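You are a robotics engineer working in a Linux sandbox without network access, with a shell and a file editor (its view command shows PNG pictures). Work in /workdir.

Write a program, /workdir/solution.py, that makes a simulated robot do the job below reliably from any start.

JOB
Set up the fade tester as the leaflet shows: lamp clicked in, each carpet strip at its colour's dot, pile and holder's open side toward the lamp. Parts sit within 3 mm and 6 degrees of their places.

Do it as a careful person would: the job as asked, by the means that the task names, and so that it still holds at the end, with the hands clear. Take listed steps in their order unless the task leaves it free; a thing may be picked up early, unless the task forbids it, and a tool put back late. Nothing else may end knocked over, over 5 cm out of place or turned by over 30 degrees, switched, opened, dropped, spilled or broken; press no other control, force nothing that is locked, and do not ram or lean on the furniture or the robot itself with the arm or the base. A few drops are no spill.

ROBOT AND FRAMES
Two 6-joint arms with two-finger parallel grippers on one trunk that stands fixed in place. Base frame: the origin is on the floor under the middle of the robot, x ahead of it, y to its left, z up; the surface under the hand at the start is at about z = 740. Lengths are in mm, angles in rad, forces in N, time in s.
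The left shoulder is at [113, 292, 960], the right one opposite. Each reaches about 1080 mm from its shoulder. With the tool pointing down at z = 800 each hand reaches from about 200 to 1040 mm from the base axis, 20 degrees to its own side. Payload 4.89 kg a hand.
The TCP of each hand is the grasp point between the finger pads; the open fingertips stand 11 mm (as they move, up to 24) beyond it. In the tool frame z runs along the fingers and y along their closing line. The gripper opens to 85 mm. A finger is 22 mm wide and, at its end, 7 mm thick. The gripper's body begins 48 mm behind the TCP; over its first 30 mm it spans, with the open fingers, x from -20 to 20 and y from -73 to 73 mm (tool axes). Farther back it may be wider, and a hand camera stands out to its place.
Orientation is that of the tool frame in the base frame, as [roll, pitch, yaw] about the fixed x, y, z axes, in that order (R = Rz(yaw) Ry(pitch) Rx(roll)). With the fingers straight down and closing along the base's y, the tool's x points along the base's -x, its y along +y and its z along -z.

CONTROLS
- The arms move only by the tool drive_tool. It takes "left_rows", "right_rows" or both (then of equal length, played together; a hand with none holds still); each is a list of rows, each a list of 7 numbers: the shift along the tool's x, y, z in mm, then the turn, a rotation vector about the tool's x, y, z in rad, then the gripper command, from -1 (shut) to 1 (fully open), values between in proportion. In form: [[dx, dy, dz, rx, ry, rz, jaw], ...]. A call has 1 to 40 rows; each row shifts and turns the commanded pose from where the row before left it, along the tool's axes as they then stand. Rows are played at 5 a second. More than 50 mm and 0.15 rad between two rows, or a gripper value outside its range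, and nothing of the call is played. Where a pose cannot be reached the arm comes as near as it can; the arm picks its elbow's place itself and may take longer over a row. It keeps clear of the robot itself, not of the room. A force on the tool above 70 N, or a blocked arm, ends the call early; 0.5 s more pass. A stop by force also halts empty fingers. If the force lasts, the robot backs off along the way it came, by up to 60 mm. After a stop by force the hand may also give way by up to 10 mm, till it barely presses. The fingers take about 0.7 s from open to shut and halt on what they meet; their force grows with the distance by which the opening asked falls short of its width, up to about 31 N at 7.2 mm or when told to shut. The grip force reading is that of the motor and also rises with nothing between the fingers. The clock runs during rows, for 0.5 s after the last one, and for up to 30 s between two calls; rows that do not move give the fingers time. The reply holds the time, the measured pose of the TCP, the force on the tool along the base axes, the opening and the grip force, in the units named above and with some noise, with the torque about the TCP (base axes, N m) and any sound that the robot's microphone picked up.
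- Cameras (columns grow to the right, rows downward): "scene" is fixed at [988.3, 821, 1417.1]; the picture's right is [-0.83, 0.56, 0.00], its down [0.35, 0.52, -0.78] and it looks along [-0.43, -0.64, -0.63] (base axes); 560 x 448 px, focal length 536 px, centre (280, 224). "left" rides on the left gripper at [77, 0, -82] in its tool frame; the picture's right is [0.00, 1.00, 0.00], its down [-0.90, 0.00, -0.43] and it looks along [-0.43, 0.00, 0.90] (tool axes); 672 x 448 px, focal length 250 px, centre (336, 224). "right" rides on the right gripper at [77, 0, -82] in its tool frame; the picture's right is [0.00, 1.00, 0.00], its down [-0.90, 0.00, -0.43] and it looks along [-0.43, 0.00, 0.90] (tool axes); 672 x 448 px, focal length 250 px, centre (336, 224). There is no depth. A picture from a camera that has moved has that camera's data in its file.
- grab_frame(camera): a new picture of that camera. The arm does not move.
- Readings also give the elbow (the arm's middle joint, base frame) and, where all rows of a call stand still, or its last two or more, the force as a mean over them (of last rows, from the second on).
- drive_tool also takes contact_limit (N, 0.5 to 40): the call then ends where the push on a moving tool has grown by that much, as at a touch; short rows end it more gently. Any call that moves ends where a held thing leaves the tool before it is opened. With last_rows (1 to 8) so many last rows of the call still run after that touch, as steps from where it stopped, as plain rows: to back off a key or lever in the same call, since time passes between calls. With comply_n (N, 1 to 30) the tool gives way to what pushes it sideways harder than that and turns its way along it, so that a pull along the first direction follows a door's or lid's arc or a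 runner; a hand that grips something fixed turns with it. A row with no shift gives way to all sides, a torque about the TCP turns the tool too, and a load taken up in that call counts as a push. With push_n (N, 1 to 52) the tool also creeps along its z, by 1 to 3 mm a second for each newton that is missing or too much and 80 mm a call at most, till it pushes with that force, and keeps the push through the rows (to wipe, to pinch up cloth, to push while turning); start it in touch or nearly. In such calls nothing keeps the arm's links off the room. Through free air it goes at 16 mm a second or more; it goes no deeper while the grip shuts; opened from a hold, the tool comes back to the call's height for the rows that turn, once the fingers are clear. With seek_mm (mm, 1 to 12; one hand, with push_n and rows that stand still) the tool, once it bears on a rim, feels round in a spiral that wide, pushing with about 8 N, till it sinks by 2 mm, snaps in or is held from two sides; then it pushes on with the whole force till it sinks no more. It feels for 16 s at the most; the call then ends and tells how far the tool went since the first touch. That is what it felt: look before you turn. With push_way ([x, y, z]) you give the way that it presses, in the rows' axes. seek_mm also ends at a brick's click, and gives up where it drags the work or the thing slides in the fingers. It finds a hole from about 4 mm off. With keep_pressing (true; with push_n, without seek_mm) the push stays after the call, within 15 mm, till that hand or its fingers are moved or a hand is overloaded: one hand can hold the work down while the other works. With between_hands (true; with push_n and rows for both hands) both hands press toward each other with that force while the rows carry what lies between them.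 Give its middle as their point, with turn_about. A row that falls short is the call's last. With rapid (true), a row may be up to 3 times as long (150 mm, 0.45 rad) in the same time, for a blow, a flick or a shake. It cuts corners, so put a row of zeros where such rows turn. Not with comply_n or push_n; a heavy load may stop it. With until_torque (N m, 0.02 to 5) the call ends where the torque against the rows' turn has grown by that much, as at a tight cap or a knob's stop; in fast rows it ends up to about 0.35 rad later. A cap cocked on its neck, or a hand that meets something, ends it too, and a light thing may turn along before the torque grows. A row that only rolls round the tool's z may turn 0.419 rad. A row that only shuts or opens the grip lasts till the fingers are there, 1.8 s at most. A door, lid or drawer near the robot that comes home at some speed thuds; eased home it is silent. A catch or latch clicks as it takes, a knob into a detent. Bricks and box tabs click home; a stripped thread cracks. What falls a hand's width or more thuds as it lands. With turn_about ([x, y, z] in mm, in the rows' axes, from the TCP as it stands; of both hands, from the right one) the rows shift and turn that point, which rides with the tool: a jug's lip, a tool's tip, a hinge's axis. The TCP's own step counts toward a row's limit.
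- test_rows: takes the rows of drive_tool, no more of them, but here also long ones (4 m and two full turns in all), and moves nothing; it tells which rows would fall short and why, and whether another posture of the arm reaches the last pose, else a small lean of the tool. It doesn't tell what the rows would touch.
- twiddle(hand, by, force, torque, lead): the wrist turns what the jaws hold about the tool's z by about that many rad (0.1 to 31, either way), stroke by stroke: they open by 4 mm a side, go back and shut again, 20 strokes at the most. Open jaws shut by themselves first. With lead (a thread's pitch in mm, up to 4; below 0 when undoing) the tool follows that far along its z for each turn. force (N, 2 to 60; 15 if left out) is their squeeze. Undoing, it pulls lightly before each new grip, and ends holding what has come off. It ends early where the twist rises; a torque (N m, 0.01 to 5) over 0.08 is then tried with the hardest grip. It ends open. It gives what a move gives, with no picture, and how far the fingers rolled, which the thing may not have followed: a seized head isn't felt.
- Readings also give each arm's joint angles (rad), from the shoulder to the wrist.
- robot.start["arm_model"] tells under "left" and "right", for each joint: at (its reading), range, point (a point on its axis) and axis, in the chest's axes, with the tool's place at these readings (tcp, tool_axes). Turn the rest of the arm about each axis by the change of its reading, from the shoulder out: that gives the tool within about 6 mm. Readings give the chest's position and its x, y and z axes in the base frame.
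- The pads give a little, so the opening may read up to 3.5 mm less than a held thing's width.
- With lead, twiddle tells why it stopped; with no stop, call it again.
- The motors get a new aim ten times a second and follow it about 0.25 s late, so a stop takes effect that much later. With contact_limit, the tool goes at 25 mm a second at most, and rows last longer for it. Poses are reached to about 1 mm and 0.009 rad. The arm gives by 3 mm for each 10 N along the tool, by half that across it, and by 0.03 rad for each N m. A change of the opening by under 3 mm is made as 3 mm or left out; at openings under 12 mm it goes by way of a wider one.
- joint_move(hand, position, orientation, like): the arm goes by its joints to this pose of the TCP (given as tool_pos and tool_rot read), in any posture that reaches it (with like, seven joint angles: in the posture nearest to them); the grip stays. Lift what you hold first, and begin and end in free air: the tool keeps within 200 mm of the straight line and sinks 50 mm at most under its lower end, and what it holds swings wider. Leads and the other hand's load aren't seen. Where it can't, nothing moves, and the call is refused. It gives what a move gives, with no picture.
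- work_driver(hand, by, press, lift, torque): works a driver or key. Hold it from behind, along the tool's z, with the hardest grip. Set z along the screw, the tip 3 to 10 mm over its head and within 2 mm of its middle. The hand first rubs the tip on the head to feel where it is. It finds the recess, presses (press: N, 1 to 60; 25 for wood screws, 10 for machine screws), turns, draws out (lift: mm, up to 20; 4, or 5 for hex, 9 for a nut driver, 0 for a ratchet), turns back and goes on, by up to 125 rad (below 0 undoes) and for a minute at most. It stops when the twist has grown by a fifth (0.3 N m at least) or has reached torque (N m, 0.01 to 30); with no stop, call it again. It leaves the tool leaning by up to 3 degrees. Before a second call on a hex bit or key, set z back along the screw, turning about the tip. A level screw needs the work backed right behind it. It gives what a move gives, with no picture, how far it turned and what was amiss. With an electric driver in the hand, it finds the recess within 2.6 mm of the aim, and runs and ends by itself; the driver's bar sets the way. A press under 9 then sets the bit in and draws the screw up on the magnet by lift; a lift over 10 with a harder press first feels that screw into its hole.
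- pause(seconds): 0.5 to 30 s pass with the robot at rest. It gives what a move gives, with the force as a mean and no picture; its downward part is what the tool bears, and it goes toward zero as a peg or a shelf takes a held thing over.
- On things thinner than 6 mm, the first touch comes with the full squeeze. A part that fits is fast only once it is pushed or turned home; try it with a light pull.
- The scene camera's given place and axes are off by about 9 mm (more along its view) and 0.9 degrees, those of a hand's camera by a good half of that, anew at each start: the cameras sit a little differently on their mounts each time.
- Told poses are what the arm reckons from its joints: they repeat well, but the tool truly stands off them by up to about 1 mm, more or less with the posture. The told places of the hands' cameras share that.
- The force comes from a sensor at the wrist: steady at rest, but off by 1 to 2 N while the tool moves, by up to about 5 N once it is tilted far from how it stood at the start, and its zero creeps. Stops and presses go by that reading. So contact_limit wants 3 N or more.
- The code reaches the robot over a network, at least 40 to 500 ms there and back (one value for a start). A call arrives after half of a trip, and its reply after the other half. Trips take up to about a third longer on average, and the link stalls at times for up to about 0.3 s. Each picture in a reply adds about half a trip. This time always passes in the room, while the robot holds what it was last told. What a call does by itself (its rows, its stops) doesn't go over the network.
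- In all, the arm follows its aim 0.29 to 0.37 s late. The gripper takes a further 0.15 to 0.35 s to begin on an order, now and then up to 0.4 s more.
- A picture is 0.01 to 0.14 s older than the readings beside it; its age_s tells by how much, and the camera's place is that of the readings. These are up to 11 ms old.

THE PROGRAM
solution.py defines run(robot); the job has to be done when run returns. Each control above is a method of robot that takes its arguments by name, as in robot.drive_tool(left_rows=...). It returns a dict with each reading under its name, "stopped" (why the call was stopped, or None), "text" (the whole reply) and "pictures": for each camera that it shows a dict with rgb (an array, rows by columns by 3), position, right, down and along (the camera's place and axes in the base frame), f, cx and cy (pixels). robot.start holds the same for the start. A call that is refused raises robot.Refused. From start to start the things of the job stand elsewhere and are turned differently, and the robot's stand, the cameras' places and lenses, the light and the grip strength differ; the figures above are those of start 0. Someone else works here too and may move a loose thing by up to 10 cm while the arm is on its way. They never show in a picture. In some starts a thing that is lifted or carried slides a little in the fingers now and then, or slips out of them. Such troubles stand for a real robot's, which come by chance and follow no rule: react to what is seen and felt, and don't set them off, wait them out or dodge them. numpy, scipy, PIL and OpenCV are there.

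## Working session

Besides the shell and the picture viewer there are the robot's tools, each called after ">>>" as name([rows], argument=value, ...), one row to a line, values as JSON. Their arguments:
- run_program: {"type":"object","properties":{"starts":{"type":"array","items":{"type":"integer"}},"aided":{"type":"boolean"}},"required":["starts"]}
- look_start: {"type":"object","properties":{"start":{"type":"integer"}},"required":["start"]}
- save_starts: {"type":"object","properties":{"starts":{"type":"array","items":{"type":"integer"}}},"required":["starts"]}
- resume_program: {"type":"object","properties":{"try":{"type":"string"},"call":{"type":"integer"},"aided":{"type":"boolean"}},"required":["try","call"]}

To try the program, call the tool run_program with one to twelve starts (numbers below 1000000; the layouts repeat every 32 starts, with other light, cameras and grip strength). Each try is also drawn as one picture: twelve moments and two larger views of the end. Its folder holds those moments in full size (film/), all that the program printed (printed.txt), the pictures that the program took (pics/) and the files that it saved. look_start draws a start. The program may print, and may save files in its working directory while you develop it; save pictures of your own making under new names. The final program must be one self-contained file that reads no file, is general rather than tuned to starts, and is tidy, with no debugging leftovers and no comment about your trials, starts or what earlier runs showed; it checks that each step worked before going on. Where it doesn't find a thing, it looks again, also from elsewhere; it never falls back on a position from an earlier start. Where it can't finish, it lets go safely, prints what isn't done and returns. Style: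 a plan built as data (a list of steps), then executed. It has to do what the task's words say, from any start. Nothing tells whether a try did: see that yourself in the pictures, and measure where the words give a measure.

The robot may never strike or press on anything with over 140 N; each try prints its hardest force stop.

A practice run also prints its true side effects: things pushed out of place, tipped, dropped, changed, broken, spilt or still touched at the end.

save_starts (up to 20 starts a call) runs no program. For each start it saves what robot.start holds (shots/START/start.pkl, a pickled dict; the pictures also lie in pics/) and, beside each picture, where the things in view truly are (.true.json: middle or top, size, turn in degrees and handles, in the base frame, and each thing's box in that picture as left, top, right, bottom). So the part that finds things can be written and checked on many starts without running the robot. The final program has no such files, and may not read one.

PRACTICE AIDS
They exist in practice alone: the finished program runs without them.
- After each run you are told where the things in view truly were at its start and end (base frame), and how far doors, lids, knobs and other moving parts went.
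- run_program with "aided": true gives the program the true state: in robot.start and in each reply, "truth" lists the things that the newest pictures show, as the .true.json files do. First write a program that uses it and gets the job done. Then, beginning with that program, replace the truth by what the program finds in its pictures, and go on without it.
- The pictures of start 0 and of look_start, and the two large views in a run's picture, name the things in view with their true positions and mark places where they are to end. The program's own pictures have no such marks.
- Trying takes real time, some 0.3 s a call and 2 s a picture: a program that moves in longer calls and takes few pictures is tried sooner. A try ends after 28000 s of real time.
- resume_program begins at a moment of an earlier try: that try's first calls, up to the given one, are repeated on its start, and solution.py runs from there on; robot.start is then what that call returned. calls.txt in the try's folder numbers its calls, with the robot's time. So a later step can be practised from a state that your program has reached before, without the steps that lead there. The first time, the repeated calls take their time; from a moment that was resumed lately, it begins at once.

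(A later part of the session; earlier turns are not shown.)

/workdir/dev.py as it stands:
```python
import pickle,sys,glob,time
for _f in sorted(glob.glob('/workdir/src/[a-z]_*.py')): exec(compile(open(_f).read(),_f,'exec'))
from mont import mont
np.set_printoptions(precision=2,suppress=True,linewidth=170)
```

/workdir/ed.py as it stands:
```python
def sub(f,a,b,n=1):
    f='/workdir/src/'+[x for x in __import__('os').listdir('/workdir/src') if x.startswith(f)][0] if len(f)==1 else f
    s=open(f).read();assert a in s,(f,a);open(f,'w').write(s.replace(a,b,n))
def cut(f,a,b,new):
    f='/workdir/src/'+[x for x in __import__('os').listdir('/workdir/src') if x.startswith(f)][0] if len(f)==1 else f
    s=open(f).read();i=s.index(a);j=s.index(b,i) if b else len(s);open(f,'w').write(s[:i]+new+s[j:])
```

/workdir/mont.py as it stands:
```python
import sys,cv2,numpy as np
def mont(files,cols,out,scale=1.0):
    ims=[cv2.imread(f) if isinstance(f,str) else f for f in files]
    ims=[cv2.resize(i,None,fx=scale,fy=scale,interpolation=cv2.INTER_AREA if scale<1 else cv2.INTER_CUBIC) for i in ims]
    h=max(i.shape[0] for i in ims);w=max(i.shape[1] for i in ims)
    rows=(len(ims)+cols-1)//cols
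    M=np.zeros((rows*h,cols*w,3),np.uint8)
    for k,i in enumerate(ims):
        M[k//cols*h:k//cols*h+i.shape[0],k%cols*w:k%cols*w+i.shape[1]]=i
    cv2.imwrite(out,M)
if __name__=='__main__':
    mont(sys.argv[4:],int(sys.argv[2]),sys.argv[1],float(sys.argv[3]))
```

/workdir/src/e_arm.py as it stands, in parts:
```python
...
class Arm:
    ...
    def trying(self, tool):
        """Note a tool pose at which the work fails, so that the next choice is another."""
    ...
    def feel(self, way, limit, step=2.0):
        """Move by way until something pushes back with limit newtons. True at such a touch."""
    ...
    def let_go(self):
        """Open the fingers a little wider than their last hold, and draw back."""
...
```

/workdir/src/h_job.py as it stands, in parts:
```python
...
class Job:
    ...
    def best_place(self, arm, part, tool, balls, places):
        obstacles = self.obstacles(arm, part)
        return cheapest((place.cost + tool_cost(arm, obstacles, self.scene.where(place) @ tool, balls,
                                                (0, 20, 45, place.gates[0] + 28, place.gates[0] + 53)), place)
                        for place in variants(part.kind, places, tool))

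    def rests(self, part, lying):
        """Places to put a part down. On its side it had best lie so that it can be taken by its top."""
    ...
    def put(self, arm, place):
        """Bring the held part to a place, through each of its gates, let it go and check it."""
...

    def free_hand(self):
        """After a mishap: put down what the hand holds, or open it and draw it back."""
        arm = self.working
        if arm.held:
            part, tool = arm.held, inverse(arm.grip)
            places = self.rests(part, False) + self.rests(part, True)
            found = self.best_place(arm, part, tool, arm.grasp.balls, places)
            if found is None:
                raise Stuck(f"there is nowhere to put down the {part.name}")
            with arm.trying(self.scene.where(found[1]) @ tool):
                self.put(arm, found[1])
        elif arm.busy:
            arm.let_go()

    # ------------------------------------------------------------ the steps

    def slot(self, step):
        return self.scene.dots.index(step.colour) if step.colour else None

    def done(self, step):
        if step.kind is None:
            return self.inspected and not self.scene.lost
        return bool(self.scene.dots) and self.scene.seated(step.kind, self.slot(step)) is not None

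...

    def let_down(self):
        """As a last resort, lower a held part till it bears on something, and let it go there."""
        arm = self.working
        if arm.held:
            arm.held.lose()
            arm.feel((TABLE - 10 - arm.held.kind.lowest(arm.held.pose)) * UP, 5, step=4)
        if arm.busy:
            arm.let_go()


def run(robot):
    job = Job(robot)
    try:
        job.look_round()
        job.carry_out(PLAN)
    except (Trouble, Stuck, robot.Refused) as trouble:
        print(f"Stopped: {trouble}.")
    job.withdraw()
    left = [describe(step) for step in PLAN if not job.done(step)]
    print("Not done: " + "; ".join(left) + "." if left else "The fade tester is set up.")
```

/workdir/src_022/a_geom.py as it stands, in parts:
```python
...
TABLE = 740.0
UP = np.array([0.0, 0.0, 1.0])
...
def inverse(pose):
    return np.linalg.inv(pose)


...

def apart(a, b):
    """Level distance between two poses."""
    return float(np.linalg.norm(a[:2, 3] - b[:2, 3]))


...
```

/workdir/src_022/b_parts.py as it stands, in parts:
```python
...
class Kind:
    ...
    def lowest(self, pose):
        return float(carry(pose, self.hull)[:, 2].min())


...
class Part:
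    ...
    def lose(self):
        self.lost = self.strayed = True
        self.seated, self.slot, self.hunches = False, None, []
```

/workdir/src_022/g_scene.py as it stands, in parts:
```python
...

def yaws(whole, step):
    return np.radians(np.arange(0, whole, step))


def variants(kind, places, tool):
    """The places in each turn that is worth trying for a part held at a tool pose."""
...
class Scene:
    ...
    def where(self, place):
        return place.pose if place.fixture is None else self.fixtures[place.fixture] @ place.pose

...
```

```bash
cd /workdir; python3 - <<'E'
from ed import *
sub('g','''def yaws(whole, step):
    return np.radians(np.arange(0, whole, step))


''','')
sub('a','''def apart(a, b):''','''def yaws(whole, step):
    return np.radians(np.arange(0, whole, step))


def apart(a, b):''')
cut('h','    def free_hand(self):','    # ------------------------------------------------------------ the steps','''    def free_hand(self):
        """After a mishap: put down what the hand holds, or open it and draw it back."""
        arm = self.working
        if arm.held:
            part, tool = arm.held, inverse(arm.grip)
            places = self.rests(part, False) + self.rests(part, True)
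            found = self.best_place(arm, part, tool, arm.grasp.balls, places)
            if found:
                with contextlib.suppress(Blocked), arm.trying(self.scene.where(found[1]) @ tool):
                    self.put(arm, found[1])
        self.let_down()

    def let_down(self):
        """As a last resort, lower a held part till it bears on something, and let it go there."""
        arm = self.working
        if arm.held:
            arm.feel((TABLE - 10 - arm.held.kind.lowest(arm.held.pose)) * UP, 5, step=4)
            arm.held.lose()
            arm.shunned.append((arm, arm.pose))
        if arm.busy:
            arm.let_go()

''')
cut('h','''
    def let_down(self):
        """As a last resort, lower a held part till it bears on something, and let it go there."""
        arm = self.working
        if arm.held:
            arm.held.lose()''','\n\ndef run(robot)','')
E
tail -32 src/h_job.py; python3 t45.py | tail -13 | cut -c1-200 | head -3; cat t17.py
```

```text
            if tries[step] > TRIES:
                raise Stuck(f"{describe(step)} failed {TRIES} times")
            try:
                self.free_hand()
                if self.scene.lost:
                    self.find_lost()
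                elif not self.done(step):
                    getattr(self, step.action)(step)
            except Trouble as trouble:
                failures[step] += not isinstance(trouble, Surprise)
                print(f"At {describe(step)}: {trouble}.")

    def withdraw(self):
        """Leave both hands empty and clear of the table."""
        arm = self.working
        for action in (self.free_hand, self.let_down, lambda: self.park(arm)) if arm else ():
            try:
                action()
            except (Trouble, Stuck, self.robot.Refused) as trouble:
                print(f"While withdrawing: {trouble}.")


def run(robot):
    job = Job(robot)
    try:
        job.look_round()
        job.carry_out(PLAN)
    except (Trouble, Stuck, robot.Refused) as trouble:
        print(f"Stopped: {trouble}.")
    job.withdraw()
    left = [describe(step) for step in PLAN if not job.done(step)]
    print("Not done: " + "; ".join(left) + "." if left else "The fade tester is set up.")
       [ -0.05,   0.  ,  -1.  , 790.84],
       [  0.  ,   0.  ,   0.  ,   1.  ]])]
[4, -4, -2, -5, -11, -16, -12, -9, -12, 0, -2, 0, 12, 30, 49]
from fake import *
TRIES_=3
import dev;dev.TRIES=3
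for n in (map(int,sys.argv[1:]) if sys.argv[1:] else L):
    j=make(n);j.out=[];t=time.time()
    try:j.carry_out(PLAN);j.withdraw()
    except Stuck as e:j.out.append('STUCK '+str(e))
    print(n,'%.0fs rows %d'%(time.time()-t,j.robot.rows),' '.join(j.out),flush=True)
```

```bash
cd /workdir; (python3 t17.py 0 1 2 3 4 5 6 7 8 9 10 11 > o17a.txt 2>&1 &) ; (python3 t17.py 12 13 14 15 16 17 18 19 20 21 22 23 > o17b.txt 2>&1 &); grep -v "look [0-9]\|fit sight_fixture\|TROUBLE in fit\|find_lost$\|look_about" runs/022_start22/log.txt | sed -n 18,175p | cut -c1-150
```

```text
  71.6       hood  [325.12 -72.61 754.46] up [ 0. -0.  1.] yaw 157  ev 0.46 657
  71.6 fit the holder at the red dot
  71.6 take left holder grasp(w46 c0.0 tilt0)
 103.1    fit sight_loose d [0.03 0.18 0.06 0.   0.   0.08] at [707.17 298.26 739.47] ev 0.42 208
 103.1    fit sight_loose d [ 0.09  0.12 -0.07  0.   -0.    0.44] at [707.26 298.38 739.4 ] ev 0.24 245
 107.4    feel [  0.  -0. -36.] 5 free [707.51 298.28 809.42] F [-0.3 -0.2  0.7] gap 66.4
 111.6 put left place(T [64.05  0.   -0.7 ] 0)
 122.6    held d [-0.57  0.71 -0.08 -0.05  0.21 -0.05] ev 0.52 198
 126.8    feel [ -0.   -0.  -22.5] 5 free [64.23  0.13 16.52] F [-0.5  0.  -0.2] gap 46.4
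 130.1    feel [-0.  -0.  -8.6] 4 free [64.23  0.43  7.62] F [-0.1 -0.3 -0.2] gap 46.4
 132.9    feel [ -0.   -0.  -16.3] 6 touch [64.23  0.29 -0.98] F [-0.2 -0.6  1.4] gap 46.4
 137.2    fit sight_put d [-0.24  0.31 -0.53 -0.02 -0.17 -0.1 ] at [731.93  39.39 782.38] ev 0.46 172
 137.2 fit the holder at the blue dot
 137.2 take left holder grasp(w46 c0.0 tilt0)
 151.9    fit sight_loose d [-0.27 -0.48 -0.04 -0.   -0.    0.54] at [895.28 305.22 739.26] ev 0.43 208
 151.9    fit sight_loose d [-0.03  0.02 -0.2   0.   -0.   -0.13] at [895.25 305.24 739.05] ev 0.25 245
 158.7    feel [  0.   0. -36.] 5 free [895.59 305.27 809.52] F [-0.3 -0.3  0.5] gap 65.5
 162.9 put left place(T [ 0.   64.05 -0.7 ] 1)
 165.9    TEXT heard: thud
 165.9    FORCED DROP holder [867.55 280.51 862.36]
 165.9    LOST holder [867.55 280.51 862.36] by _mv2
 165.9 TROUBLE in put the holder slipped out of the fingers
 186.7 search None cpu 9.1
 186.7       holder  [873.1  285.81 772.81] up [0. 0. 1.] yaw -93  ev 0.37 1057
 186.7 fit the holder at the blue dot
 186.7 take left holder grasp(w46 c0.0 tilt0)
 208.0    fit sight_loose d [ 0.29  0.21 -0.03 -0.   -0.    0.36] at [873.39 286.02 739.77] ev 0.47 208
 208.0    fit sight_loose d [ 0.02 -0.12 -0.2  -0.   -0.   -0.5 ] at [873.41 285.89 739.58] ev 0.25 245
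 208.0    fit sight_loose d [ 0.05  0.07 -0.09 -0.   -0.   -0.03] at [873.44 286.09 805.69] ev 0.20 228
 208.0    fit sight_loose d [ 0.05  0.1  -0.11  0.   -0.    0.05] at [873.44 286.12 805.66] ev 0.36 153
 212.3    feel [  0.  -0. -36.] 5 free [873.06 285.66 809.73] F [-0.8  0.3  0.3] gap 65.5
 216.2 put left place(T [ 0.   64.05 -0.7 ] 1)
 225.2    held d [-0.73  0.13  0.15 -0.11  0.23  0.14] ev 0.50 198
 229.4    feel [ -0.  -0. -23.] 5 free [ 0.13 63.73 17.49] F [-0.4  0.   0.1] gap 46.4
 232.9    feel [-0.  -0.  -9.4] 4 free [ 0.18 63.73  7.29] F [-0.5 -0.1 -0.3] gap 46.4
 235.6    feel [ -0.  -0. -16.] 6 touch [ 0.28 63.73 -1.31] F [-0.4 -0.5  1.2] gap 46.4
 239.8    fit sight_put d [-0.56 -0.28 -0.52  0.04 -0.05 -0.16] at [668.39 102.95 782.49] ev 0.48 172
 239.8 fit the holder at the green dot
 239.8 take left holder grasp(w46 c2.0 tilt10)
 244.8    fit sight_loose d [-0.13 -0.21  0.17  0.   -0.    0.37] at [959.27 262.33 739.89] ev 0.47 200
 244.8    fit sight_loose d [-0.01 -0.01  0.01  0.   -0.   -0.1 ] at [959.26 262.32 739.91] ev 0.27 245
 251.7    feel [  0.   0. -36.] 5 free [956.82 263.65 809.01] F [-0.1 -0.4  0.5] gap 65.5
 255.7 put left place(T [-64.05   0.    -0.7 ] 2)
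 258.4    TEXT heard: thud
 258.4    FORCED DROP holder [800.39 163.07 894.26]
 258.4    LOST holder [800.39 163.07 894.26] by _mv2
 258.4 TROUBLE in put the holder slipped out of the fingers
 282.8 search None cpu 9.4
 282.8       holder  [818.75 232.82 748.23] up [-1.  0.  0.] yaw -141  ev 0.34 956
 282.8 fit the holder at the green dot
 282.8 take left holder grasp(w46 c3.0 tilt0)
 298.4    fit sight_loose d [-0.54 -0.31  0.23 -0.    0.   -0.1 ] at [836.94 372.5  739.57] ev 0.34 245
 298.4    fit sight_loose d [-0.47 -0.18  0.03 -0.    0.    0.07] at [836.46 372.32 739.6 ] ev 0.25 208
 303.9    feel [  0.  -0. -36.] 5 free [837.34 372.76 809.74] F [-0.5 -0.3  0.7] gap 66.4
 308.1 put left place(T [-64.05   0.    -0.7 ] 2)
 309.8    FORCED DROP holder [829.53 361.94 807.27]
 309.8    LOST holder [829.53 361.94 807.27] by _mv2
 309.8 TROUBLE in put the holder slipped out of the fingers
 333.8 search None cpu 9.2
 333.8       holder  [834.4  373.97 772.4 ] up [ 0. -0.  1.] yaw 10  ev 0.40 1072
 333.8 fit the holder at the green dot
 333.8 take left holder grasp(w46 c3.0 tilt0)
 350.9    fit sight_loose d [-0.46  0.12  0.18  0.   -0.   -0.75] at [834.94 374.08 739.58] ev 0.36 246
 350.9    fit sight_loose d [-0.26 -0.08  0.17 -0.    0.    0.01] at [834.68 374.   739.75] ev 0.26 208
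 350.9    fit sight_loose d [-0.23 -0.13  0.19  0.    0.   -0.26] at [834.71 373.96 805.77] ev 0.28 154
 350.9    fit sight_loose d [-0.28 -0.08  0.2  -0.    0.   -0.46] at [834.66 374.   805.78] ev 0.27 229
 355.3    feel [  0.  -0. -36.] 5 free [833.93 374.6  809.78] F [-0.8 -0.8  0.5] gap 65.5
 359.5 put left place(T [-64.05   0.    -0.7 ] 2)
 368.5    held d [ 0.08  0.44  5.45 -0.08  0.1  -0.04] ev 0.49 245
 372.5    feel [ -0.   -0.  -17.2] 5 free [-64.29   0.8   16.87] F [-0.4 -0.5 -0.2] gap 46.4
 377.2    feel [-0. -0. -9.] 4 free [-64.6    0.55   7.08] F [-1.7 -0.3 -0.3] gap 46.4
 379.9    feel [ -0.   -0.  -15.8] 6 touch [-64.55   0.35  -1.22] F [-0.8 -0.8  1.3] gap 46.4
 384.0    fit sight_put d [ 0.3  -0.02 -0.75  0.    0.19 -0.33] at [604.84  39.37 782.35] ev 0.48 193
 384.0 fit the holder at the yellow dot
 384.0 take left holder grasp(w46 c9.0 tilt30)
 400.6    fit sight_loose d [-0.37 -0.16  0.45 -0.    0.   -0.68] at [843.31 212.23 748.68] ev 0.38 246
 400.6    fit sight_loose d [-0.19  0.08  0.26 -0.   -0.    0.11] at [843.16 212.36 748.95] ev 0.34 183
 400.6    fit sight_loose d [-0.15  0.05  0.28 -0.   -0.    0.  ] at [791.31 253.12 748.97] ev 0.38 154
 400.6    fit sight_loose d [-0.29  0.54  0.15 -0.    0.    1.14] at [790.78 253.1  748.84] ev 0.36 227
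 404.9    feel [ -0.  -0. -36.] 5 free [789.63 254.6  762.28] F [-0.2  1.6  1.1] gap 65.5
 407.2    LOST holder [817.39 232.65 748.68] by take
 407.2 TROUBLE in take the fingers missed the holder
 430.6 search None cpu 8.9
 430.6       holder  [823.87 238.43 749.42] up [-1.  0. -0.] yaw -88  ev 0.34 1075
 430.6 fit the holder at the yellow dot
 430.6 take left holder grasp(w46 c10.5 tilt50)
 446.6    fit sight_loose d [-0.29  0.45  0.33 -0.   -0.   -0.03] at [849.87 217.93 749.75] ev 0.22 245
 446.6    fit sight_loose d [-0.01  0.    0.11  0.   -0.   -0.09] at [849.82 217.89 749.86] ev 0.16 204
 446.6    fit sight_loose d [-0.07 -0.01  0.01 -0.    0.    0.04] at [797.21 257.81 749.76] ev 0.27 153
 446.6    fit sight_loose d [-0.44  0.56  0.47 -0.   -0.    0.28] at [796.76 258.27 750.22] ev 0.20 228
 446.6    LOST holder [823.87 238.43 749.42] by sight_loose
 446.6 TROUBLE in take the holder is not as it was
 467.7 search None cpu 9.0
 467.7       holder  [823.62 237.81 750.31] up [-1.  0.  0.] yaw -127  ev 0.34 1075
 467.7 fit the holder at the yellow dot
 467.7 take left holder grasp(w46 c10.5 tilt50)
 485.5    fit sight_loose d [ 0.   -0.2   0.15 -0.    0.    0.17] at [844.92 212.68 750.46] ev 0.33 245
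 485.5    fit sight_loose d [-0.1   0.03 -0.07  0.    0.    0.08] at [844.85 212.75 750.39] ev 0.16 202
 485.5    fit sight_loose d [ 0.56  0.15 -0.59 -0.   -0.   -0.86] at [793.17 253.07 749.87] ev 0.29 153
 485.5    fit sight_loose d [ 0.19 -0.22 -0.02 -0.    0.    0.4 ] at [792.37 252.14 750.44] ev 0.28 228
 491.0    feel [ -0.  -0. -36.] 5 free [792.61 252.35 766.91] F [-0.3  1.1  1. ] gap 65.5
 493.3    LOST holder [818.62 232.61 750.46] by take
 493.3 TROUBLE in take the fingers missed the holder
 518.0 search None cpu 7.7
 518.0       holder  [825.15 238.36 749.44] up [-1.  0. -0.] yaw -99  ev 0.33 1076
 518.0 fit the holder at the yellow dot
 518.0 take left holder grasp(w46 c9.0 tilt30)
 535.9    fit sight_loose d [ 0.39  0.49  0.28 -0.    0.    1.25] at [849.25 218.16 749.72] ev 0.32 246
 535.9    fit sight_loose d [-0.67  0.12  0.09 -0.   -0.    0.93] at [848.92 218.7  749.81] ev 0.32 181
 535.9    fit sight_loose d [-0.71  0.14  0.04 -0.   -0.    1.08] at [796.75 259.2  749.76] ev 0.36 154
 535.9    fit sight_loose d [-0.68  0.31  0.28 -0.   -0.    1.27] at [796.71 259.28 750.  ] ev 0.31 227
 542.8    feel [ -0.  -0. -36.] 5 free [796.51 260.44 762.04] F [0.2 1.7 1. ] gap 65.5
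 546.7 put left place(T [ -0.   -64.05  -0.7 ] 3)
 559.0    held d [ 1.47  0.46  6.24 -0.03 -0.    0.12] ev 0.21 245
 562.9    feel [ -0.   -0.  -16.6] 5 free [  0.12 -64.09  16.71] F [-0.3  0.8 -0.6] gap 47.7
 566.3    feel [-0.  -0.  -8.4] 4 touch [  0.41 -65.2   10.07] F [-0.1  0.1  1. ] gap 47.7
 571.1    feel [-0.  -0.  -8.6] 4 touch [  1.53 -65.21  10.11] F [-0.2 -1.8  1.2] gap 47.7
 576.6    feel [-0.  -0.  -8.5] 4 touch [ -0.83 -62.29  13.91] F [-0.2  0.1  1.1] gap 47.7
 582.7    feel [ -0.   -0.  -10.1] 4 touch [ -0.52 -65.54   9.94] F [0.3 0.7 0.9] gap 47.7
 584.0    held d [ 0.45 -0.04 -0.04 -0.05  0.13  0.31] ev 0.23 245
 589.6    feel [-0.  -0.  -8.5] 4 touch [ -0.42 -64.63   9.96] F [0.1 0.2 1.3] gap 47.7
 595.6    feel [-0. -0. -9.] 4 touch [  0.86 -63.63  11.06] F [ 0.1 -0.6 -0.2] gap 47.7
 600.5    feel [-0.  -0.  -9.3] 4 touch [ -0.85 -64.34   9.95] F [-0.1  0.3  1. ] gap 47.7
 605.1    feel [-0.  -0.  -8.7] 4 touch [  0.41 -64.76  10.49] F [-0.1  1.1  1. ] gap 47.7
 606.4    held d [ 0.09  0.05 -0.18 -0.01  0.08  0.13] ev 0.24 245
 611.8    feel [-0. -0. -9.] 4 touch [  2.24 -64.1   10.19] F [-0.1  0.2  1.2] gap 47.7
 616.4    feel [-0.  -0.  -9.5] 4 touch [  0.45 -62.01  11.69] F [-0.2  0.7 -0.9] gap 47.2
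 621.1    feel [-0.  -0.  -8.8] 4 touch [ -2.47 -63.51   9.14] F [-0.8 -0.3  0.2] gap 47.2
 625.9    feel [-0.  -0.  -9.2] 4 touch [ -2.26 -64.7   11.35] F [-0.3  2.6 -0.1] gap 47.2
 630.3    feel [-0.  -0.  -9.2] 4 touch [  0.96 -66.46  13.21] F [0.1 0.6 1. ] gap 47.2
 631.5    held d [ 0.1  -0.12 -0.04 -0.11  0.06  0.75] ev 0.28 245
 635.5    feel [-0. -0. -9.] 4 touch [  2.   -63.01  10.8 ] F [-0.5  0.7  0.8] gap 47.2
 641.4    feel [-0.  -0.  -9.3] 4 touch [ -0.87 -63.27  10.52] F [-0.3 -1.2  0.8] gap 47.2
 647.5    feel [-0.  -0.  -8.9] 4 touch [ -2.71 -63.91   9.25] F [0.  0.5 0.2] gap 47.2
 651.9    feel [-0.  -0.  -8.6] 4 touch [ -0.97 -66.46  13.27] F [0.5 0.7 0.6] gap 47.2
 656.4    feel [-0.  -0.  -8.8] 4 touch [  1.97 -65.28  11.51] F [-0.6  2.6 -0.4] gap 47.2
 657.7 TROUBLE in put the holder does not go in
 657.7 put left place(- [728.21 299.35 740.  ] None)
 664.8    held d [ 0.28 -0.33  0.13 -0.05  0.1   0.27] ev 0.32 245
 668.8    feel [ -0.   -0.  -20.7] 5 free [ 60.05 260.07 -38.55] F [-0.1  0.2  0.1] gap 47.2
 673.4    feel [-0.  -0.  -8.6] 4 touch [ 60.03 259.86 -43.45] F [-0.2  0.8  1.2] gap 47.2
 677.7    fit sight_put d [-0.45 -0.01  0.14 -0.01 -0.11  2.24] at [728.76 300.34 740.14] ev 0.46 245
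 677.7 fit the holder at the yellow dot
 677.7 take left holder grasp(w46 c3.0 tilt0)
 681.6    fit sight_loose d [-0.65 -0.01  0.16 -0.   -0.   -0.78] at [728.11 300.33 740.3 ] ev 0.39 245
 681.6    fit sight_loose d [-0.3  -0.09 -0.06  0.   -0.    1.02] at [727.81 300.24 740.24] ev 0.31 208
 681.6    fit sight_loose d [-0.23 -0.09  0.1   0.   -0.    0.47] at [727.75 300.25 806.4 ] ev 0.34 153
 681.6    fit sight_loose d [-0.32 -0.07  0.15 -0.    0.    0.41] at [727.67 300.28 806.45] ev 0.30 228
 685.9    feel [  0.  -0. -36.] 5 free [728.15 300.41 809.87] F [-0.2  0.1  0.7] gap 65.9
 690.1 put left place(T [ -0.   -64.05  -0.7 ] 3)
 695.6    held d [ 0.01 -0.05  0.7  -0.07 -0.1  -0.68] ev 0.41 245
 699.7    feel [ -0.   -0.  -21.6] 5 free [  0.02 -64.14  17.35] F [-0.1  0.1 -0.2] gap 46.8
 703.3    feel [-0. -0. -9.] 4 free [ -0.05 -64.14   6.45] F [-1.3 -0.3  0.1] gap 46.8
 706.0    feel [ -0.   -0.  -15.1] 6 touch [  0.15 -64.14  -0.85] F [0.  0.2 1.2] gap 46.8
 710.2    fit sight_put d [ 0.58 -0.12 -0.98  0.05 -0.33  0.59] at [668.02 -25.13 782.1 ] ev 0.51 208
 710.2 fit the strip at the red dot
 710.2 take left red strip grasp(w39 c3.0 tilt0)
 715.5    fit sight_loose d [-0.56 -0.02  0.27  0.    0.    0.31] at [890.42 137.92 748.72] ev 0.42 182
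```

```bash
cd /workdir; grep -n "look [0-9]" runs/022_start22/log.txt | awk '$2>380 && $2<560' | head -30; ls runs/022_start22 | head; sed -n 1,3p runs/022_start22/calls.txt; awk '$0 ~ /40[3-9]\./' runs/022_start22/calls.txt | head; cat ovz.py
```

```text
143: 384.0 look 39 left put call 145
148: 400.6 look 40 left take call 148
159: 416.3 look 41 left look_about call 155
160: 421.0 look 42 left look_about call 157
161: 425.9 look 43 left look_about call 159
162: 430.6 look 44 left look_about call 161
167: 446.6 look 45 left take call 163
177: 453.4 look 46 left look_about call 165
178: 458.1 look 47 left look_about call 167
179: 463.0 look 48 left look_about call 169
180: 467.7 look 49 left look_about call 171
185: 485.5 look 50 left take call 173
196: 503.8 look 51 left look_about call 181
197: 508.4 look 52 left look_about call 183
198: 513.3 look 53 left look_about call 185
199: 518.0 look 54 left look_about call 187
204: 535.9 look 55 left take call 189
211: 559.0 look 56 left enter call 198
calls.txt
film
film.png
log.txt
pics
printed.txt
rec.pkl
solution.py
1 4.2 s drive_tool
2 8.2 s drive_tool
3 8.5 s grab_frame
150 404.9 s drive_tool
151 407.2 s drive_tool
152 409.3 s drive_tool
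import sys,pickle,glob,cv2,numpy as np
from mont import mont
# ovz.py RUN idx[:fit] ... zoomed crop around a fit; shows raw and overlay
a=sys.argv[1];run=glob.glob(f'/workdir/runs/{int(a):03d}_*')[0] if a.isdigit() else '/workdir/runs/%03d_start%s'%(int(a.split('/')[0]),a.split('/')[1])
R=pickle.load(open(run+'/rec.pkl','rb'))['rec']
F=[f for f in sorted(glob.glob(run+'/pics/*.png'),key=lambda f:int(f.split('/')[-1].split('_')[0])) if '/000_' not in f];F=F[len(F)-len(R):]
ims=[]
for a in sys.argv[2:]:
    i,k=(list(map(int,a.split(':')))+[0])[:2];px=R[i]['fits'][k][1];c=(px.min(0)+px.max(0))/2;h=max(np.ptp(px,axis=0).max()/2+14,40);sc=225/h
    M=np.array([[sc,0,225-sc*c[0]],[0,sc,225-sc*c[1]]]);im=cv2.warpAffine(cv2.imread(F[i]),M,(450,450),flags=cv2.INTER_CUBIC)
    im=(255*(im/255.)**0.75).astype(np.uint8)
    for p in px@M[:,:2].T+M[:,2]: cv2.circle(im,(int(p[0]*8),int(p[1]*8)),7,(0,255,0),-1,cv2.LINE_AA,3)
    cv2.putText(im,a,(4,14),0,.5,(0,255,255),1);ims.append(im)
mont(ims,3,'/workdir/view/ov.png')
```

```bash
cd /workdir; python3 ovz.py 22/22 40:2 45:2 50:2 55:2 56:0; python3 - <<'E'
import pickle
R=pickle.load(open('/workdir/runs/022_start22/rec.pkl','rb'))['rec']
for i in (40,41,45,46,50,51,55):
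    for t in R[i]['truth'] or []:
        if 'holder' in t['name'] and t['centre'][2]<770: print(i,{k:v for k,v in t.items() if k!='box'},R[i]['gap'])
E
```

```text
40 {'name': 'strip holder', 'centre': [818.0, 231.0, 753.0], 'size': [46.0, 18.0, 66.0], 'yaw': 52.0, 'tilt': 90, 'foot_top_z': [740.0, 766.0]} 65.5
41 {'name': 'strip holder', 'centre': [818.0, 231.0, 753.0], 'size': [46.0, 18.0, 66.0], 'yaw': 52.0, 'tilt': 90, 'foot_top_z': [740.0, 766.0]} 84.8
45 {'name': 'strip holder', 'centre': [818.0, 231.0, 753.0], 'size': [46.0, 18.0, 66.0], 'yaw': 52.0, 'tilt': 90, 'foot_top_z': [740.0, 766.0]} 65.5
46 {'name': 'strip holder', 'centre': [818.0, 231.0, 753.0], 'size': [46.0, 18.0, 66.0], 'yaw': 52.0, 'tilt': 90, 'foot_top_z': [740.0, 766.0]} 84.8
50 {'name': 'strip holder', 'centre': [818.0, 231.0, 753.0], 'size': [46.0, 18.0, 66.0], 'yaw': 52.0, 'tilt': 90, 'foot_top_z': [740.0, 766.0]} 65.5
51 {'name': 'strip holder', 'centre': [819.0, 231.0, 753.0], 'size': [46.0, 18.0, 66.0], 'yaw': 52.0, 'tilt': 90, 'foot_top_z': [740.0, 766.0]} 84.4
55 {'name': 'strip holder', 'centre': [819.0, 231.0, 753.0], 'size': [46.0, 18.0, 66.0], 'yaw': 52.0, 'tilt': 90, 'foot_top_z': [740.0, 766.0]} 65.5
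```

View /workdir/view/ov.png

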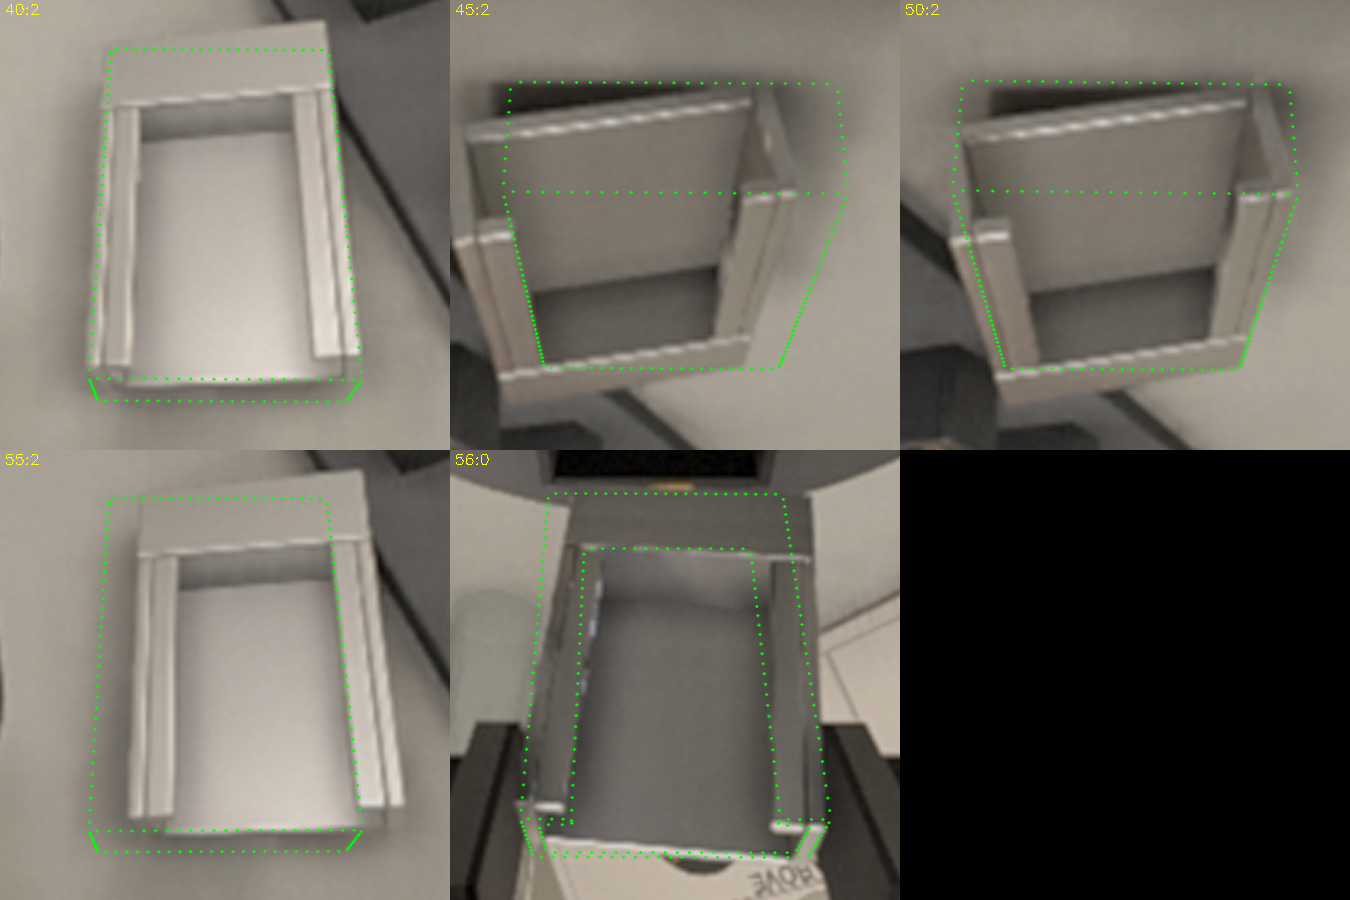

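```bash
cd /workdir; cat src/c_vision.py; grep -n "def fit_part" -A45 src/d_search.py
```

```text
# ---------------------------------------------------------------- fitting shapes to pictures

def edge_field(image, floor):
    """Per pixel, the doubled direction of the edge there, near 1 in size on a clear edge."""
    gx, gy = (cv2.Sobel(image, cv2.CV_32F, *order, scale=0.125) for order in ((1, 0), (0, 1)))
    mean = np.full((1, 3), 1 / 3, np.float32)
    xx, yy, xy = (cv2.transform(product, mean) for product in (gx * gx, gy * gy, gx * gy))
    scale = cv2.dilate(xx + yy, np.ones((3, 3), np.uint8)) + floor ** 2
    return np.dstack([(xx - yy) / scale, 2 * xy / scale])


def sample(image, pixels, how=cv2.INTER_LINEAR):
    """The image at a two-dimensional array of pixel places."""
    return cv2.remap(image, pixels.astype(np.float32), None, how, borderMode=cv2.BORDER_REPLICATE)


class View:
    """One picture. mounts holds, for each camera, how it truly sits against what is told."""

    def __init__(self, name, picture, mounts, tool=None, gap=None):
        self.name, self.mounts = name, mounts
        axes = np.column_stack([picture["right"], picture["down"], picture["along"]])
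        self.told = frame(picture["position"], Rotation.from_matrix(axes).as_matrix())
        self.focal = picture["f"]
        self.centre = np.array([picture["cx"], picture["cy"]]) - 0.5
        self.image = cv2.GaussianBlur(np.asarray(picture["rgb"], np.float32), (0, 0), 0.65)
        self.size = np.array(self.image.shape[1::-1])
        grain = np.median(np.linalg.norm(np.diff(self.image, axis=1), axis=2)) / math.sqrt(3)
        self.floor = max(1.5, 2.5 * float(grain))
        self.field = cv2.GaussianBlur(edge_field(self.image, self.floor), (0, 0), 0.6)
        self.mask = np.ones(self.image.shape[:2], np.float32)
        self.gripper = [] if tool is None else [(gripper_shape(gap + 3.5), tool)]

    def correct(self, shift):
        self.told = shifted(self.told, shift)

    @property
    def camera(self):
        return self.told @ self.mounts[self.name]

    def project(self, points, pose=None, camera=None):
        """Pixels of points that are given in the frame pose."""
        to_camera = inverse(self.camera if camera is None else camera)
        seen = carry(to_camera if pose is None else to_camera @ pose, points)
        return seen[..., :2] / np.maximum(seen[..., 2:], 1.0) * self.focal + self.centre

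    def shows(self, points, blockers=(), camera=None):
        """Which points are inside the picture and hidden by none of the (shape, pose) blockers."""
        camera = self.camera if camera is None else camera
        pixels = self.project(points, camera=camera)
        shown = ((pixels > 3) & (pixels < self.size - 4)).all(1)
        for shape, pose in self.gripper + list(blockers):
            if shown.any():
                back = inverse(pose)
                shown[shown] = ~shape.hides(carry(back, camera[:3, 3]), carry(back, points[shown]), 0.8)
        return shown

    def edges(self, shape, pose, blockers=(), camera=None):
        """The visible edge points of a shape: in its frame, with tangents, pixels and normals."""
        camera = self.camera if camera is None else camera
        points, tangents = shape.edges(carry(inverse(pose), camera[:3, 3]))
        keep = self.shows(carry(pose, points), blockers, camera)
        points, tangents = points[keep], tangents[keep]
        pixels = self.project(points, pose, camera)
        run = self.project(points + tangents, pose, camera) - pixels
        keep = np.linalg.norm(run, axis=1) > 0.15
        return points[keep], tangents[keep], pixels[keep], unit(run[keep])[:, ::-1] * (1, -1)

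    def support(self, pixels, normals):
        """How well edges of the picture lie under the given ones, from -1 to 1."""
        field = sample(self.field, pixels)
        x, y = normals[..., 0], normals[..., 1]
        return field[..., 0] * (x * x - y * y) + field[..., 1] * 2 * x * y

    def nearest_edges(self, pixels, normals, reach):
        """Along each normal, the way to the likeliest edge, and how far to trust it."""
        steps = np.arange(-reach - 1.5, reach + 1.51, 0.5)
        line = pixels[:, None] + steps[:, None] * normals[:, None]
        aside = (normals[:, ::-1] * (1.2, -1.2))[:, None]
        profile = sum(sample(self.image, line + k * aside, cv2.INTER_CUBIC) for k in (-1, 0, 1)) / 3
        slope = np.linalg.norm(profile[:, 2:] - profile[:, :-2], axis=2) / math.sqrt(3)
        before, here, after, steps = slope[:, :-2], slope[:, 1:-1], slope[:, 2:], steps[2:-2]
        merit = ((here >= before) & (here > after)) * np.sqrt(here) * np.exp(-(steps / reach) ** 2)
        best = np.arange(len(pixels)), merit.argmax(1)
        bend = np.minimum(before[best] - 2 * here[best] + after[best], -1e-6)
        way = steps[best[1]] + np.clip(0.25 * (before[best] - after[best]) / bend, -0.5, 0.5)
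        return way, (merit[best] > 0) * here[best] ** 2 / (here[best] ** 2 + (2 * self.floor) ** 2)

    def without(self, things):
        """This picture with the edges of some known (shape, pose) things left out."""
        view = copy.copy(self)
        view.mask = self.mask.copy()
        for index, (shape, pose) in enumerate(things):
            points, tangents, _, _ = self.edges(shape, pose, things[:index] + things[index + 1:])
            ends = [self.project(points + share * shape.step * tangents, pose) for share in (-0.5, 0.5)]
            cv2.polylines(view.mask, np.rint(16 * np.stack(ends, 1)).astype(np.int32), False, 0, 2, shift=4)
        view.field = self.field * view.mask[..., None]
        return view

    def colours(self, points, blockers=()):
        points = points[self.shows(points, blockers)]
        return sample(self.image, self.project(points)[None])[0] if len(points) else np.zeros((0, 3))


def adjust(views, shape, place, spread, reaches, blockers=()):
    """The numbers x, about spread in size, for which a shape's edges best meet the pictures.

    place(x, view) gives the pose of the shape and that of the camera.
    """
    spread = np.asarray(spread, float)
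    x = np.zeros(len(spread))
    for reach in reaches:
        slopes, misses, trusts = [], [], []
        for view in views:
            pose, camera = place(x, view)
            points, _, pixels, normals = view.edges(shape, pose, blockers, camera)
            if len(points) < 8:
                continue
            way, trust = view.nearest_edges(pixels, normals, reach)
            moved = [view.project(points, *place(x + 1e-3 * step, view)) for step in np.diag(spread)]
            slopes.append(1e3 * ((np.array(moved) - pixels) * normals).sum(2).T)
            misses.append(way)
            trusts.append(trust)
        if not slopes:
            break
        slope, miss, trust = np.vstack(slopes), np.concatenate(misses), np.concatenate(trusts)
        step = np.zeros(len(x))
        for _ in range(5):
            weight = trust / (1 + ((miss - slope @ step) / (0.4 * reach)) ** 2) ** 2
            step = np.linalg.solve(slope.T @ (slope * weight[:, None]) + np.eye(len(x)),
                                   slope.T @ (weight * miss) - x / spread)
        x = x + step * spread
    return x


def refine(views, shape, pose, spread, blockers=(), about=None, reaches=(3, 2, 1.5, 1.5)):
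    """A pose fitted to the pictures.

    spread gives the likely shifts and turns, in the frame about or else in the shape's own.
    """
    about = pose if about is None else about
    local = inverse(about) @ pose

    def place(x, view):
        return about @ nudge(x) @ local, view.camera
    return about @ nudge(adjust(views, shape, place, np.maximum(spread, 1e-4), reaches, blockers)) @ local


def evidence(views, shape, pose, blockers=()):
    """The mean support for a shape's visible edges, and their count. Edges in one line count once."""
    total, weight, count = 0.0, 10.0, 0
    for view in views:
        points, tangents, pixels, normals = view.edges(shape, pose, blockers)
        if len(pixels):
            run = view.project(points + 0.5 * shape.step * tangents, pose) - pixels
            run /= (run ** 2).sum(1, keepdims=True)
            along, across = (np.abs(pixels @ way.T - (pixels * way).sum(1)) for way in (run, normals))
            shares = 1 / ((along < 1) & (across < 0.8)).sum(1)
            total += view.support(pixels[None], normals[None])[0] @ shares
            weight += shares.sum()
            count += len(pixels)
    return float(total / weight), count


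def sweep(views, shape, pose, ranges, blockers=(), about=None, stay=0.05):
    """The best supported pose on a grid round a pose.

    ranges maps an axis (0 to 2 shifts, 3 to 5 turns) to its reach and its step; stay is the
    support that a pose at the edge of the grid must gain to win.
    """
    about = pose if about is None else about
    local = inverse(about) @ pose
    axes = [np.arange(-(reach // step), reach // step + 1) * step for reach, step in ranges.values()]
    grid = np.zeros((int(np.prod([len(axis) for axis in axes])), 6))
    grid[:, list(ranges)] = np.stack(np.meshgrid(*axes, indexing="ij"), -1).reshape(-1, len(axes))
    turns = Rotation.from_rotvec(grid[:, 3:]).as_matrix().transpose(0, 2, 1)
    total, count = np.zeros(len(grid)), 0
    for view in views:
        points, tangents, _, _ = view.edges(shape, pose, blockers)
        skip = len(points) // 150 + 1
        points, tangents = carry(local, points[::skip]), tangents[::skip] @ local[:3, :3].T
        for start in range(0, len(grid) if len(points) else 0, 4000):
            some = slice(start, start + 4000)
            moved = points @ turns[some] + grid[some, None, :3]
            pixels = view.project(moved, about)
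            run = unit(view.project(moved + tangents @ turns[some], about) - pixels)
            total[some] -= view.support(pixels, run).sum(1)
        count += len(points)
    far = np.linalg.norm(grid[:, list(ranges)] / [reach for reach, _ in ranges.values()], axis=1)
    return about @ nudge(grid[np.argmax(total / max(count, 1) - stay * far)]) @ local


200:def fit_part(views, kind, pose, blockers, free=False):
201-    """A part's pose refined: shifted and turned on what it rests on, or, if free, in every way."""
202-    spread = (4, 4, 4, 0.1, 0.1, 0.1) if free else (3, 3, 0.5, 0, 0, 0.1)
203-    reaches = (5, 3, 2, 1.5, 1.5) if free else (3, 2, 1.5, 1.5)
204-    return refine(views, kind.shape, pose, spread, blockers, frame(carry(pose, kind.centre)), reaches)
205-
206-
207-def fit_and_judge(views, part, pose, blockers, lead=0.0, upright=False, free=False):
208-    """Fit a part, also in the flips that it may be mistaken for. Gives the best evidence and its pose.
209-
210-    lead is the evidence by which a flip has to be better.
211-    """
212-    poses = [fit_part(views, part.kind, pose, blockers, free)]
213-    poses += [fit_part(views, part.kind, poses[0] @ flip, blockers, free) for flip in part.kind.mistakes(upright)]
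214-    marks = [judge(views, part, each, blockers) for each in poses]
215-    chance = max(value for value, _ in marks) / 2
216-    best = np.argmax([(value - chance + lead * (index == 0)) * count for index, (value, count) in enumerate(marks)])
217-    return marks[best][0], poses[best]
218-
219-
220-def resting_guesses(plan, kind, ups, floors, count):
221-    """Where a part may lie with one of some directions up, the likeliest first."""
222-    found = []
223-    for up in ups:
224-        whole = 0 if kind.round and abs(up[2]) > 0.99 else 360
225-        poses = [kind.resting(up, yaw) for yaw in np.radians(np.arange(0, whole or 1, 10 if kind.height < 80 else 7.5))]
226-        found += plan.likeliest(kind.shape, [shifted(pose, floor * UP) for pose in poses for floor in floors], count)
227-    return [pose for _, pose in sorted(found, key=lambda entry: -entry[0])]
228-
229-
230-def slants(kind):
231-    """Directions spread over all the ways in which a part may lean."""
232-    ups = []
233-    for tilt in np.radians(np.arange(18, 91 if kind.reversible else 163, 18)):
234-        count = 1 if kind.round else round(12 * math.sin(tilt) / kind.turns)
235-        ups += [math.sin(tilt) * heading(2 * math.pi * k / count / max(kind.turns, 1)) + math.cos(tilt) * UP
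236-                for k in range(count)]
237-    return ups
238-
```

```bash
cd /workdir; cat t32.py; cat o17a.txt o17b.txt | cut -c1-220
```

```text
# replay searches of recorded runs: t32.py RUN [lookidx..]
from rl import *
def groups(R):
    G=[]
    for i,r in enumerate(R):
        if r['by']=='look_about' and any(p[5] for p in r['state']['parts']):
            if G and G[-1][-1]==i-1 and len(G[-1])<4:G[-1].append(i)
            else:G.append([i])
    return G
def centres(run):
    out=[];import re
    for l in open(run+'/log.txt'):
        if 'look_about [' in l:c=np.array(l.split('[')[1].split(']')[0].split(),float);out.append((c,[]))
        m=re.search(r'look (\d+) \w+ look_about',l)
        if m:out[-1][1].append(int(m.group(1)))
    return out
TN={'strip holder':'holder','black hood':'hood','amber filter sleeve':'amber sleeve','clear filter sleeve':'clear sleeve'}
if __name__=='__main__':
  ims=[]
  for a in sys.argv[1:]:
    a,*sel=a.split(':');D,R,view=load_run(a);run='/workdir/runs/%03d_start%s'%(int(a.split('/')[0]),a.split('/')[1])
    for c,idx in centres(run):
        if len(idx)<2 or (sel and str(idx[0]) not in sel):continue
        S=scene_of(R[idx[0]]['state'])
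        if not S.lost or (not sel and min(np.linalg.norm(p.middle[:2]-c[:2]) for p in S.lost)>1):continue
        V=[view(i) for i in idx];t=time.process_time();S.check(V);was=S.lost;S.search(V,c,1.0)
        T=[t for i in idx for t in R[i].get('truth') or []]
        for p in was:
            mine=[np.array(t['centre'] if 'centre' in t else t['middle']) for t in T if TN.get(t['name'],t['name'].replace('fade ',''))==p.name]
            err=min([np.linalg.norm(m-p.middle) for m in mine],default=-1)
            print(a,idx[0],p.name,'LOST' if p.lost else '',p.middle,'up',p.pose[2,:3],'ev %.2f %d'%evidence(V,p.kind.shape,p.pose,S.blockers(p)),'masked %.2f'%evidence([v.without(S.blockers(p)) for v in V],p.kind.shape,p.pose,S.blockers(p))[0],'err %.1f cpu %.0f'%(err,time.process_time()-t),flush=True)
            if not p.lost:ims+=[zoom(v,p.kind.shape,p.pose,250,S.blockers(p)) for v in V[::2]]
  if ims:mont(ims,6,'view/ov.png')
0 21s rows 1197 lamp:r ambe:r clea:r lamp:r hold:l10 hold:l10 hold:l10 hold:l10 stri:l stri:l stri:l stri:l hood:l hood:l hood:l hood:l views4
1 21s rows 1348 lamp:r ambe:r clea:r lamp:r hold:l10 hold:l10 hold:l40n hold:l30>STAGE hold:r10 stri:l stri:l stri:l stri:l hood:l hood:l hood:l hood:r views4
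12 30s rows 1427 lamp:r ambe:r clea:r lamp:r hold:l10 hold:l hold:l>STAGE hold:r10 hold:l46nX>STAGE hold:l10 stri:l stri:l stri:l stri:l hood:l hood:l hood:l hood:l views4
13 20s rows 1162 lamp:r ambe:r clea:r lamp:r hold:l10 hold:l10 hold:l10 hold:l30 stri:l stri:l stri:l stri:l hood:l hood:l hood:l hood:l views4
```

```bash
cd /workdir; sleep 270; cat o17a.txt o17b.txt | cut -c1-220
```

```text
0 21s rows 1197 lamp:r ambe:r clea:r lamp:r hold:l10 hold:l10 hold:l10 hold:l10 stri:l stri:l stri:l stri:l hood:l hood:l hood:l hood:l views4
1 21s rows 1348 lamp:r ambe:r clea:r lamp:r hold:l10 hold:l10 hold:l40n hold:l30>STAGE hold:r10 stri:l stri:l stri:l stri:l hood:l hood:l hood:l hood:r views4
2 18s rows 1064 lamp:r ambe:r clea:r lamp:r hold:r10 hold:r10 hold:l10 hold:l40 stri:r stri:r stri:r stri:r hood:r hood:r hood:r hood:r views4
3 21s rows 1257 lamp:r ambe:r clea:r lamp:r hold:r10 hold:l10 hold:l10 hold:l10 stri:l stri:l stri:l stri:l hood:l hood:l hood:l hood:r views4
4 20s rows 1318 lamp:r ambe:r clea:r lamp:r hold:l10 hold:l10 hold:l10 hold:l stri:l stri:l stri:l stri:l hood:l hood:l hood:l hood:l views4
5 20s rows 1221 lamp:r ambe:r clea:r lamp:r hold:l10 hold:l10 hold:l20 hold:l20 stri:l stri:l stri:l stri:l hood:l hood:l hood:l hood:l views4
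6 20s rows 1326 lamp:r ambe:r clea:r lamp:r hold:l10 hold:l10 hold:l10 hold:l40n stri:l stri:l stri:l stri:l hood:l hood:l hood:l hood:l views4
7 20s rows 1198 lamp:r ambe:r clea:r lamp:r hold:r10 hold:r10 hold:r10>STAGE hold:r10 hold:r20n>STAGE hold:r10 stri:r stri:r stri:r stri:r hood:r hood:r hood:r hood:r views4
8 20s rows 1240 lamp:r ambe:r clea:r lamp:r hold:l10 hold:l hold:l hold:l40>STAGE hold:l10 stri:l stri:l stri:l stri:l hood:l hood:l hood:l hood:l views4
9 20s rows 1367 lamp:r ambe:r clea:r lamp:r hold:l10 hold:l10 hold:l10>STAGE hold:r10 hold:l10>STAGE hold:l10 stri:l stri:l stri:l stri:l hood:l hood:l hood:l hood:l views4
10 19s rows 1318 lamp:r ambe:r clea:r lamp:r hold:l10 hold:l10 hold:l10 hold:l10 stri:l stri:l stri:l stri:l hood:l hood:l hood:l hood:l views4
11 17s rows 1132 lamp:r ambe:r clea:r lamp:r hold:r10 hold:r10 hold:r10 hold:r10n>STAGE hold:r10 stri:r stri:r stri:r stri:r hood:r hood:r hood:r hood:r views4
12 30s rows 1427 lamp:r ambe:r clea:r lamp:r hold:l10 hold:l hold:l>STAGE hold:r10 hold:l46nX>STAGE hold:l10 stri:l stri:l stri:l stri:l hood:l hood:l hood:l hood:l views4
13 20s rows 1162 lamp:r ambe:r clea:r lamp:r hold:l10 hold:l10 hold:l10 hold:l30 stri:l stri:l stri:l stri:l hood:l hood:l hood:l hood:l views4
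14 22s rows 1273 lamp:r ambe:r clea:r lamp:r hold:l10 hold:l10 hold:l hold:l30>STAGE hold:l10 stri:l stri:l stri:l stri:l hood:l hood:l hood:l hood:l views4
15 21s rows 1216 lamp:r ambe:r clea:r lamp:r hold:l10 hold:l10 hold:l10 hold:l10 stri:l stri:l stri:l stri:l hood:l hood:l hood:l hood:l views4
16 21s rows 1345 lamp:r ambe:r clea:r lamp:r hold:l10 hold:l hold:l>STAGE hold:r10 hold:l30n stri:l stri:l stri:l stri:l hood:l hood:l hood:l hood:l views4
17 21s rows 1268 lamp:r ambe:r clea:r lamp:r hold:l10 hold:l10 hold:l20 hold:l10n>STAGE hold:l10 stri:l stri:l stri:l stri:l hood:l hood:l hood:l hood:l views4
18 20s rows 1364 lamp:r ambe:r clea:l10 lamp:l hold:l10 hold:l10 hold:l10 hold:l>STAGE hold:r10 stri:l stri:l stri:l stri:l hood:l hood:l hood:l hood:l views4
19 20s rows 1354 lamp:r ambe:r clea:r lamp:r hold:l10 hold:l10 hold:l20 hold:l10>STAGE hold:l10 stri:l stri:l stri:l stri:l hood:l hood:l hood:l hood:l views4
20 17s rows 1070 lamp:r ambe:r clea:r lamp:r hold:r10 hold:r10 hold:r10 hold:r20 stri:r stri:r stri:r stri:r hood:r hood:r hood:r hood:r views4
21 21s rows 1339 lamp:r ambe:r clea:r lamp:r hold:l10 hold:l10 hold:l10 hold:l20>STAGE hold:r10 stri:l stri:l stri:l10 stri:l hood:l hood:l hood:l hood:l views4
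22 19s rows 1021 lamp:r ambe:r clea:r lamp:r hold:l10 hold:l10 hold:l10 hold:l20 stri:l stri:l stri:l10 stri:l hood:l hood:l hood:l hood:l views4
23 20s rows 1249 lamp:r ambe:l clea:l10 lamp:l hold:l10 hold:l10 hold:l10 hold:l10>STAGE hold:l10 stri:l10 stri:l stri:l20 stri:l hood:l hood:l hood:l hood:l views4
```

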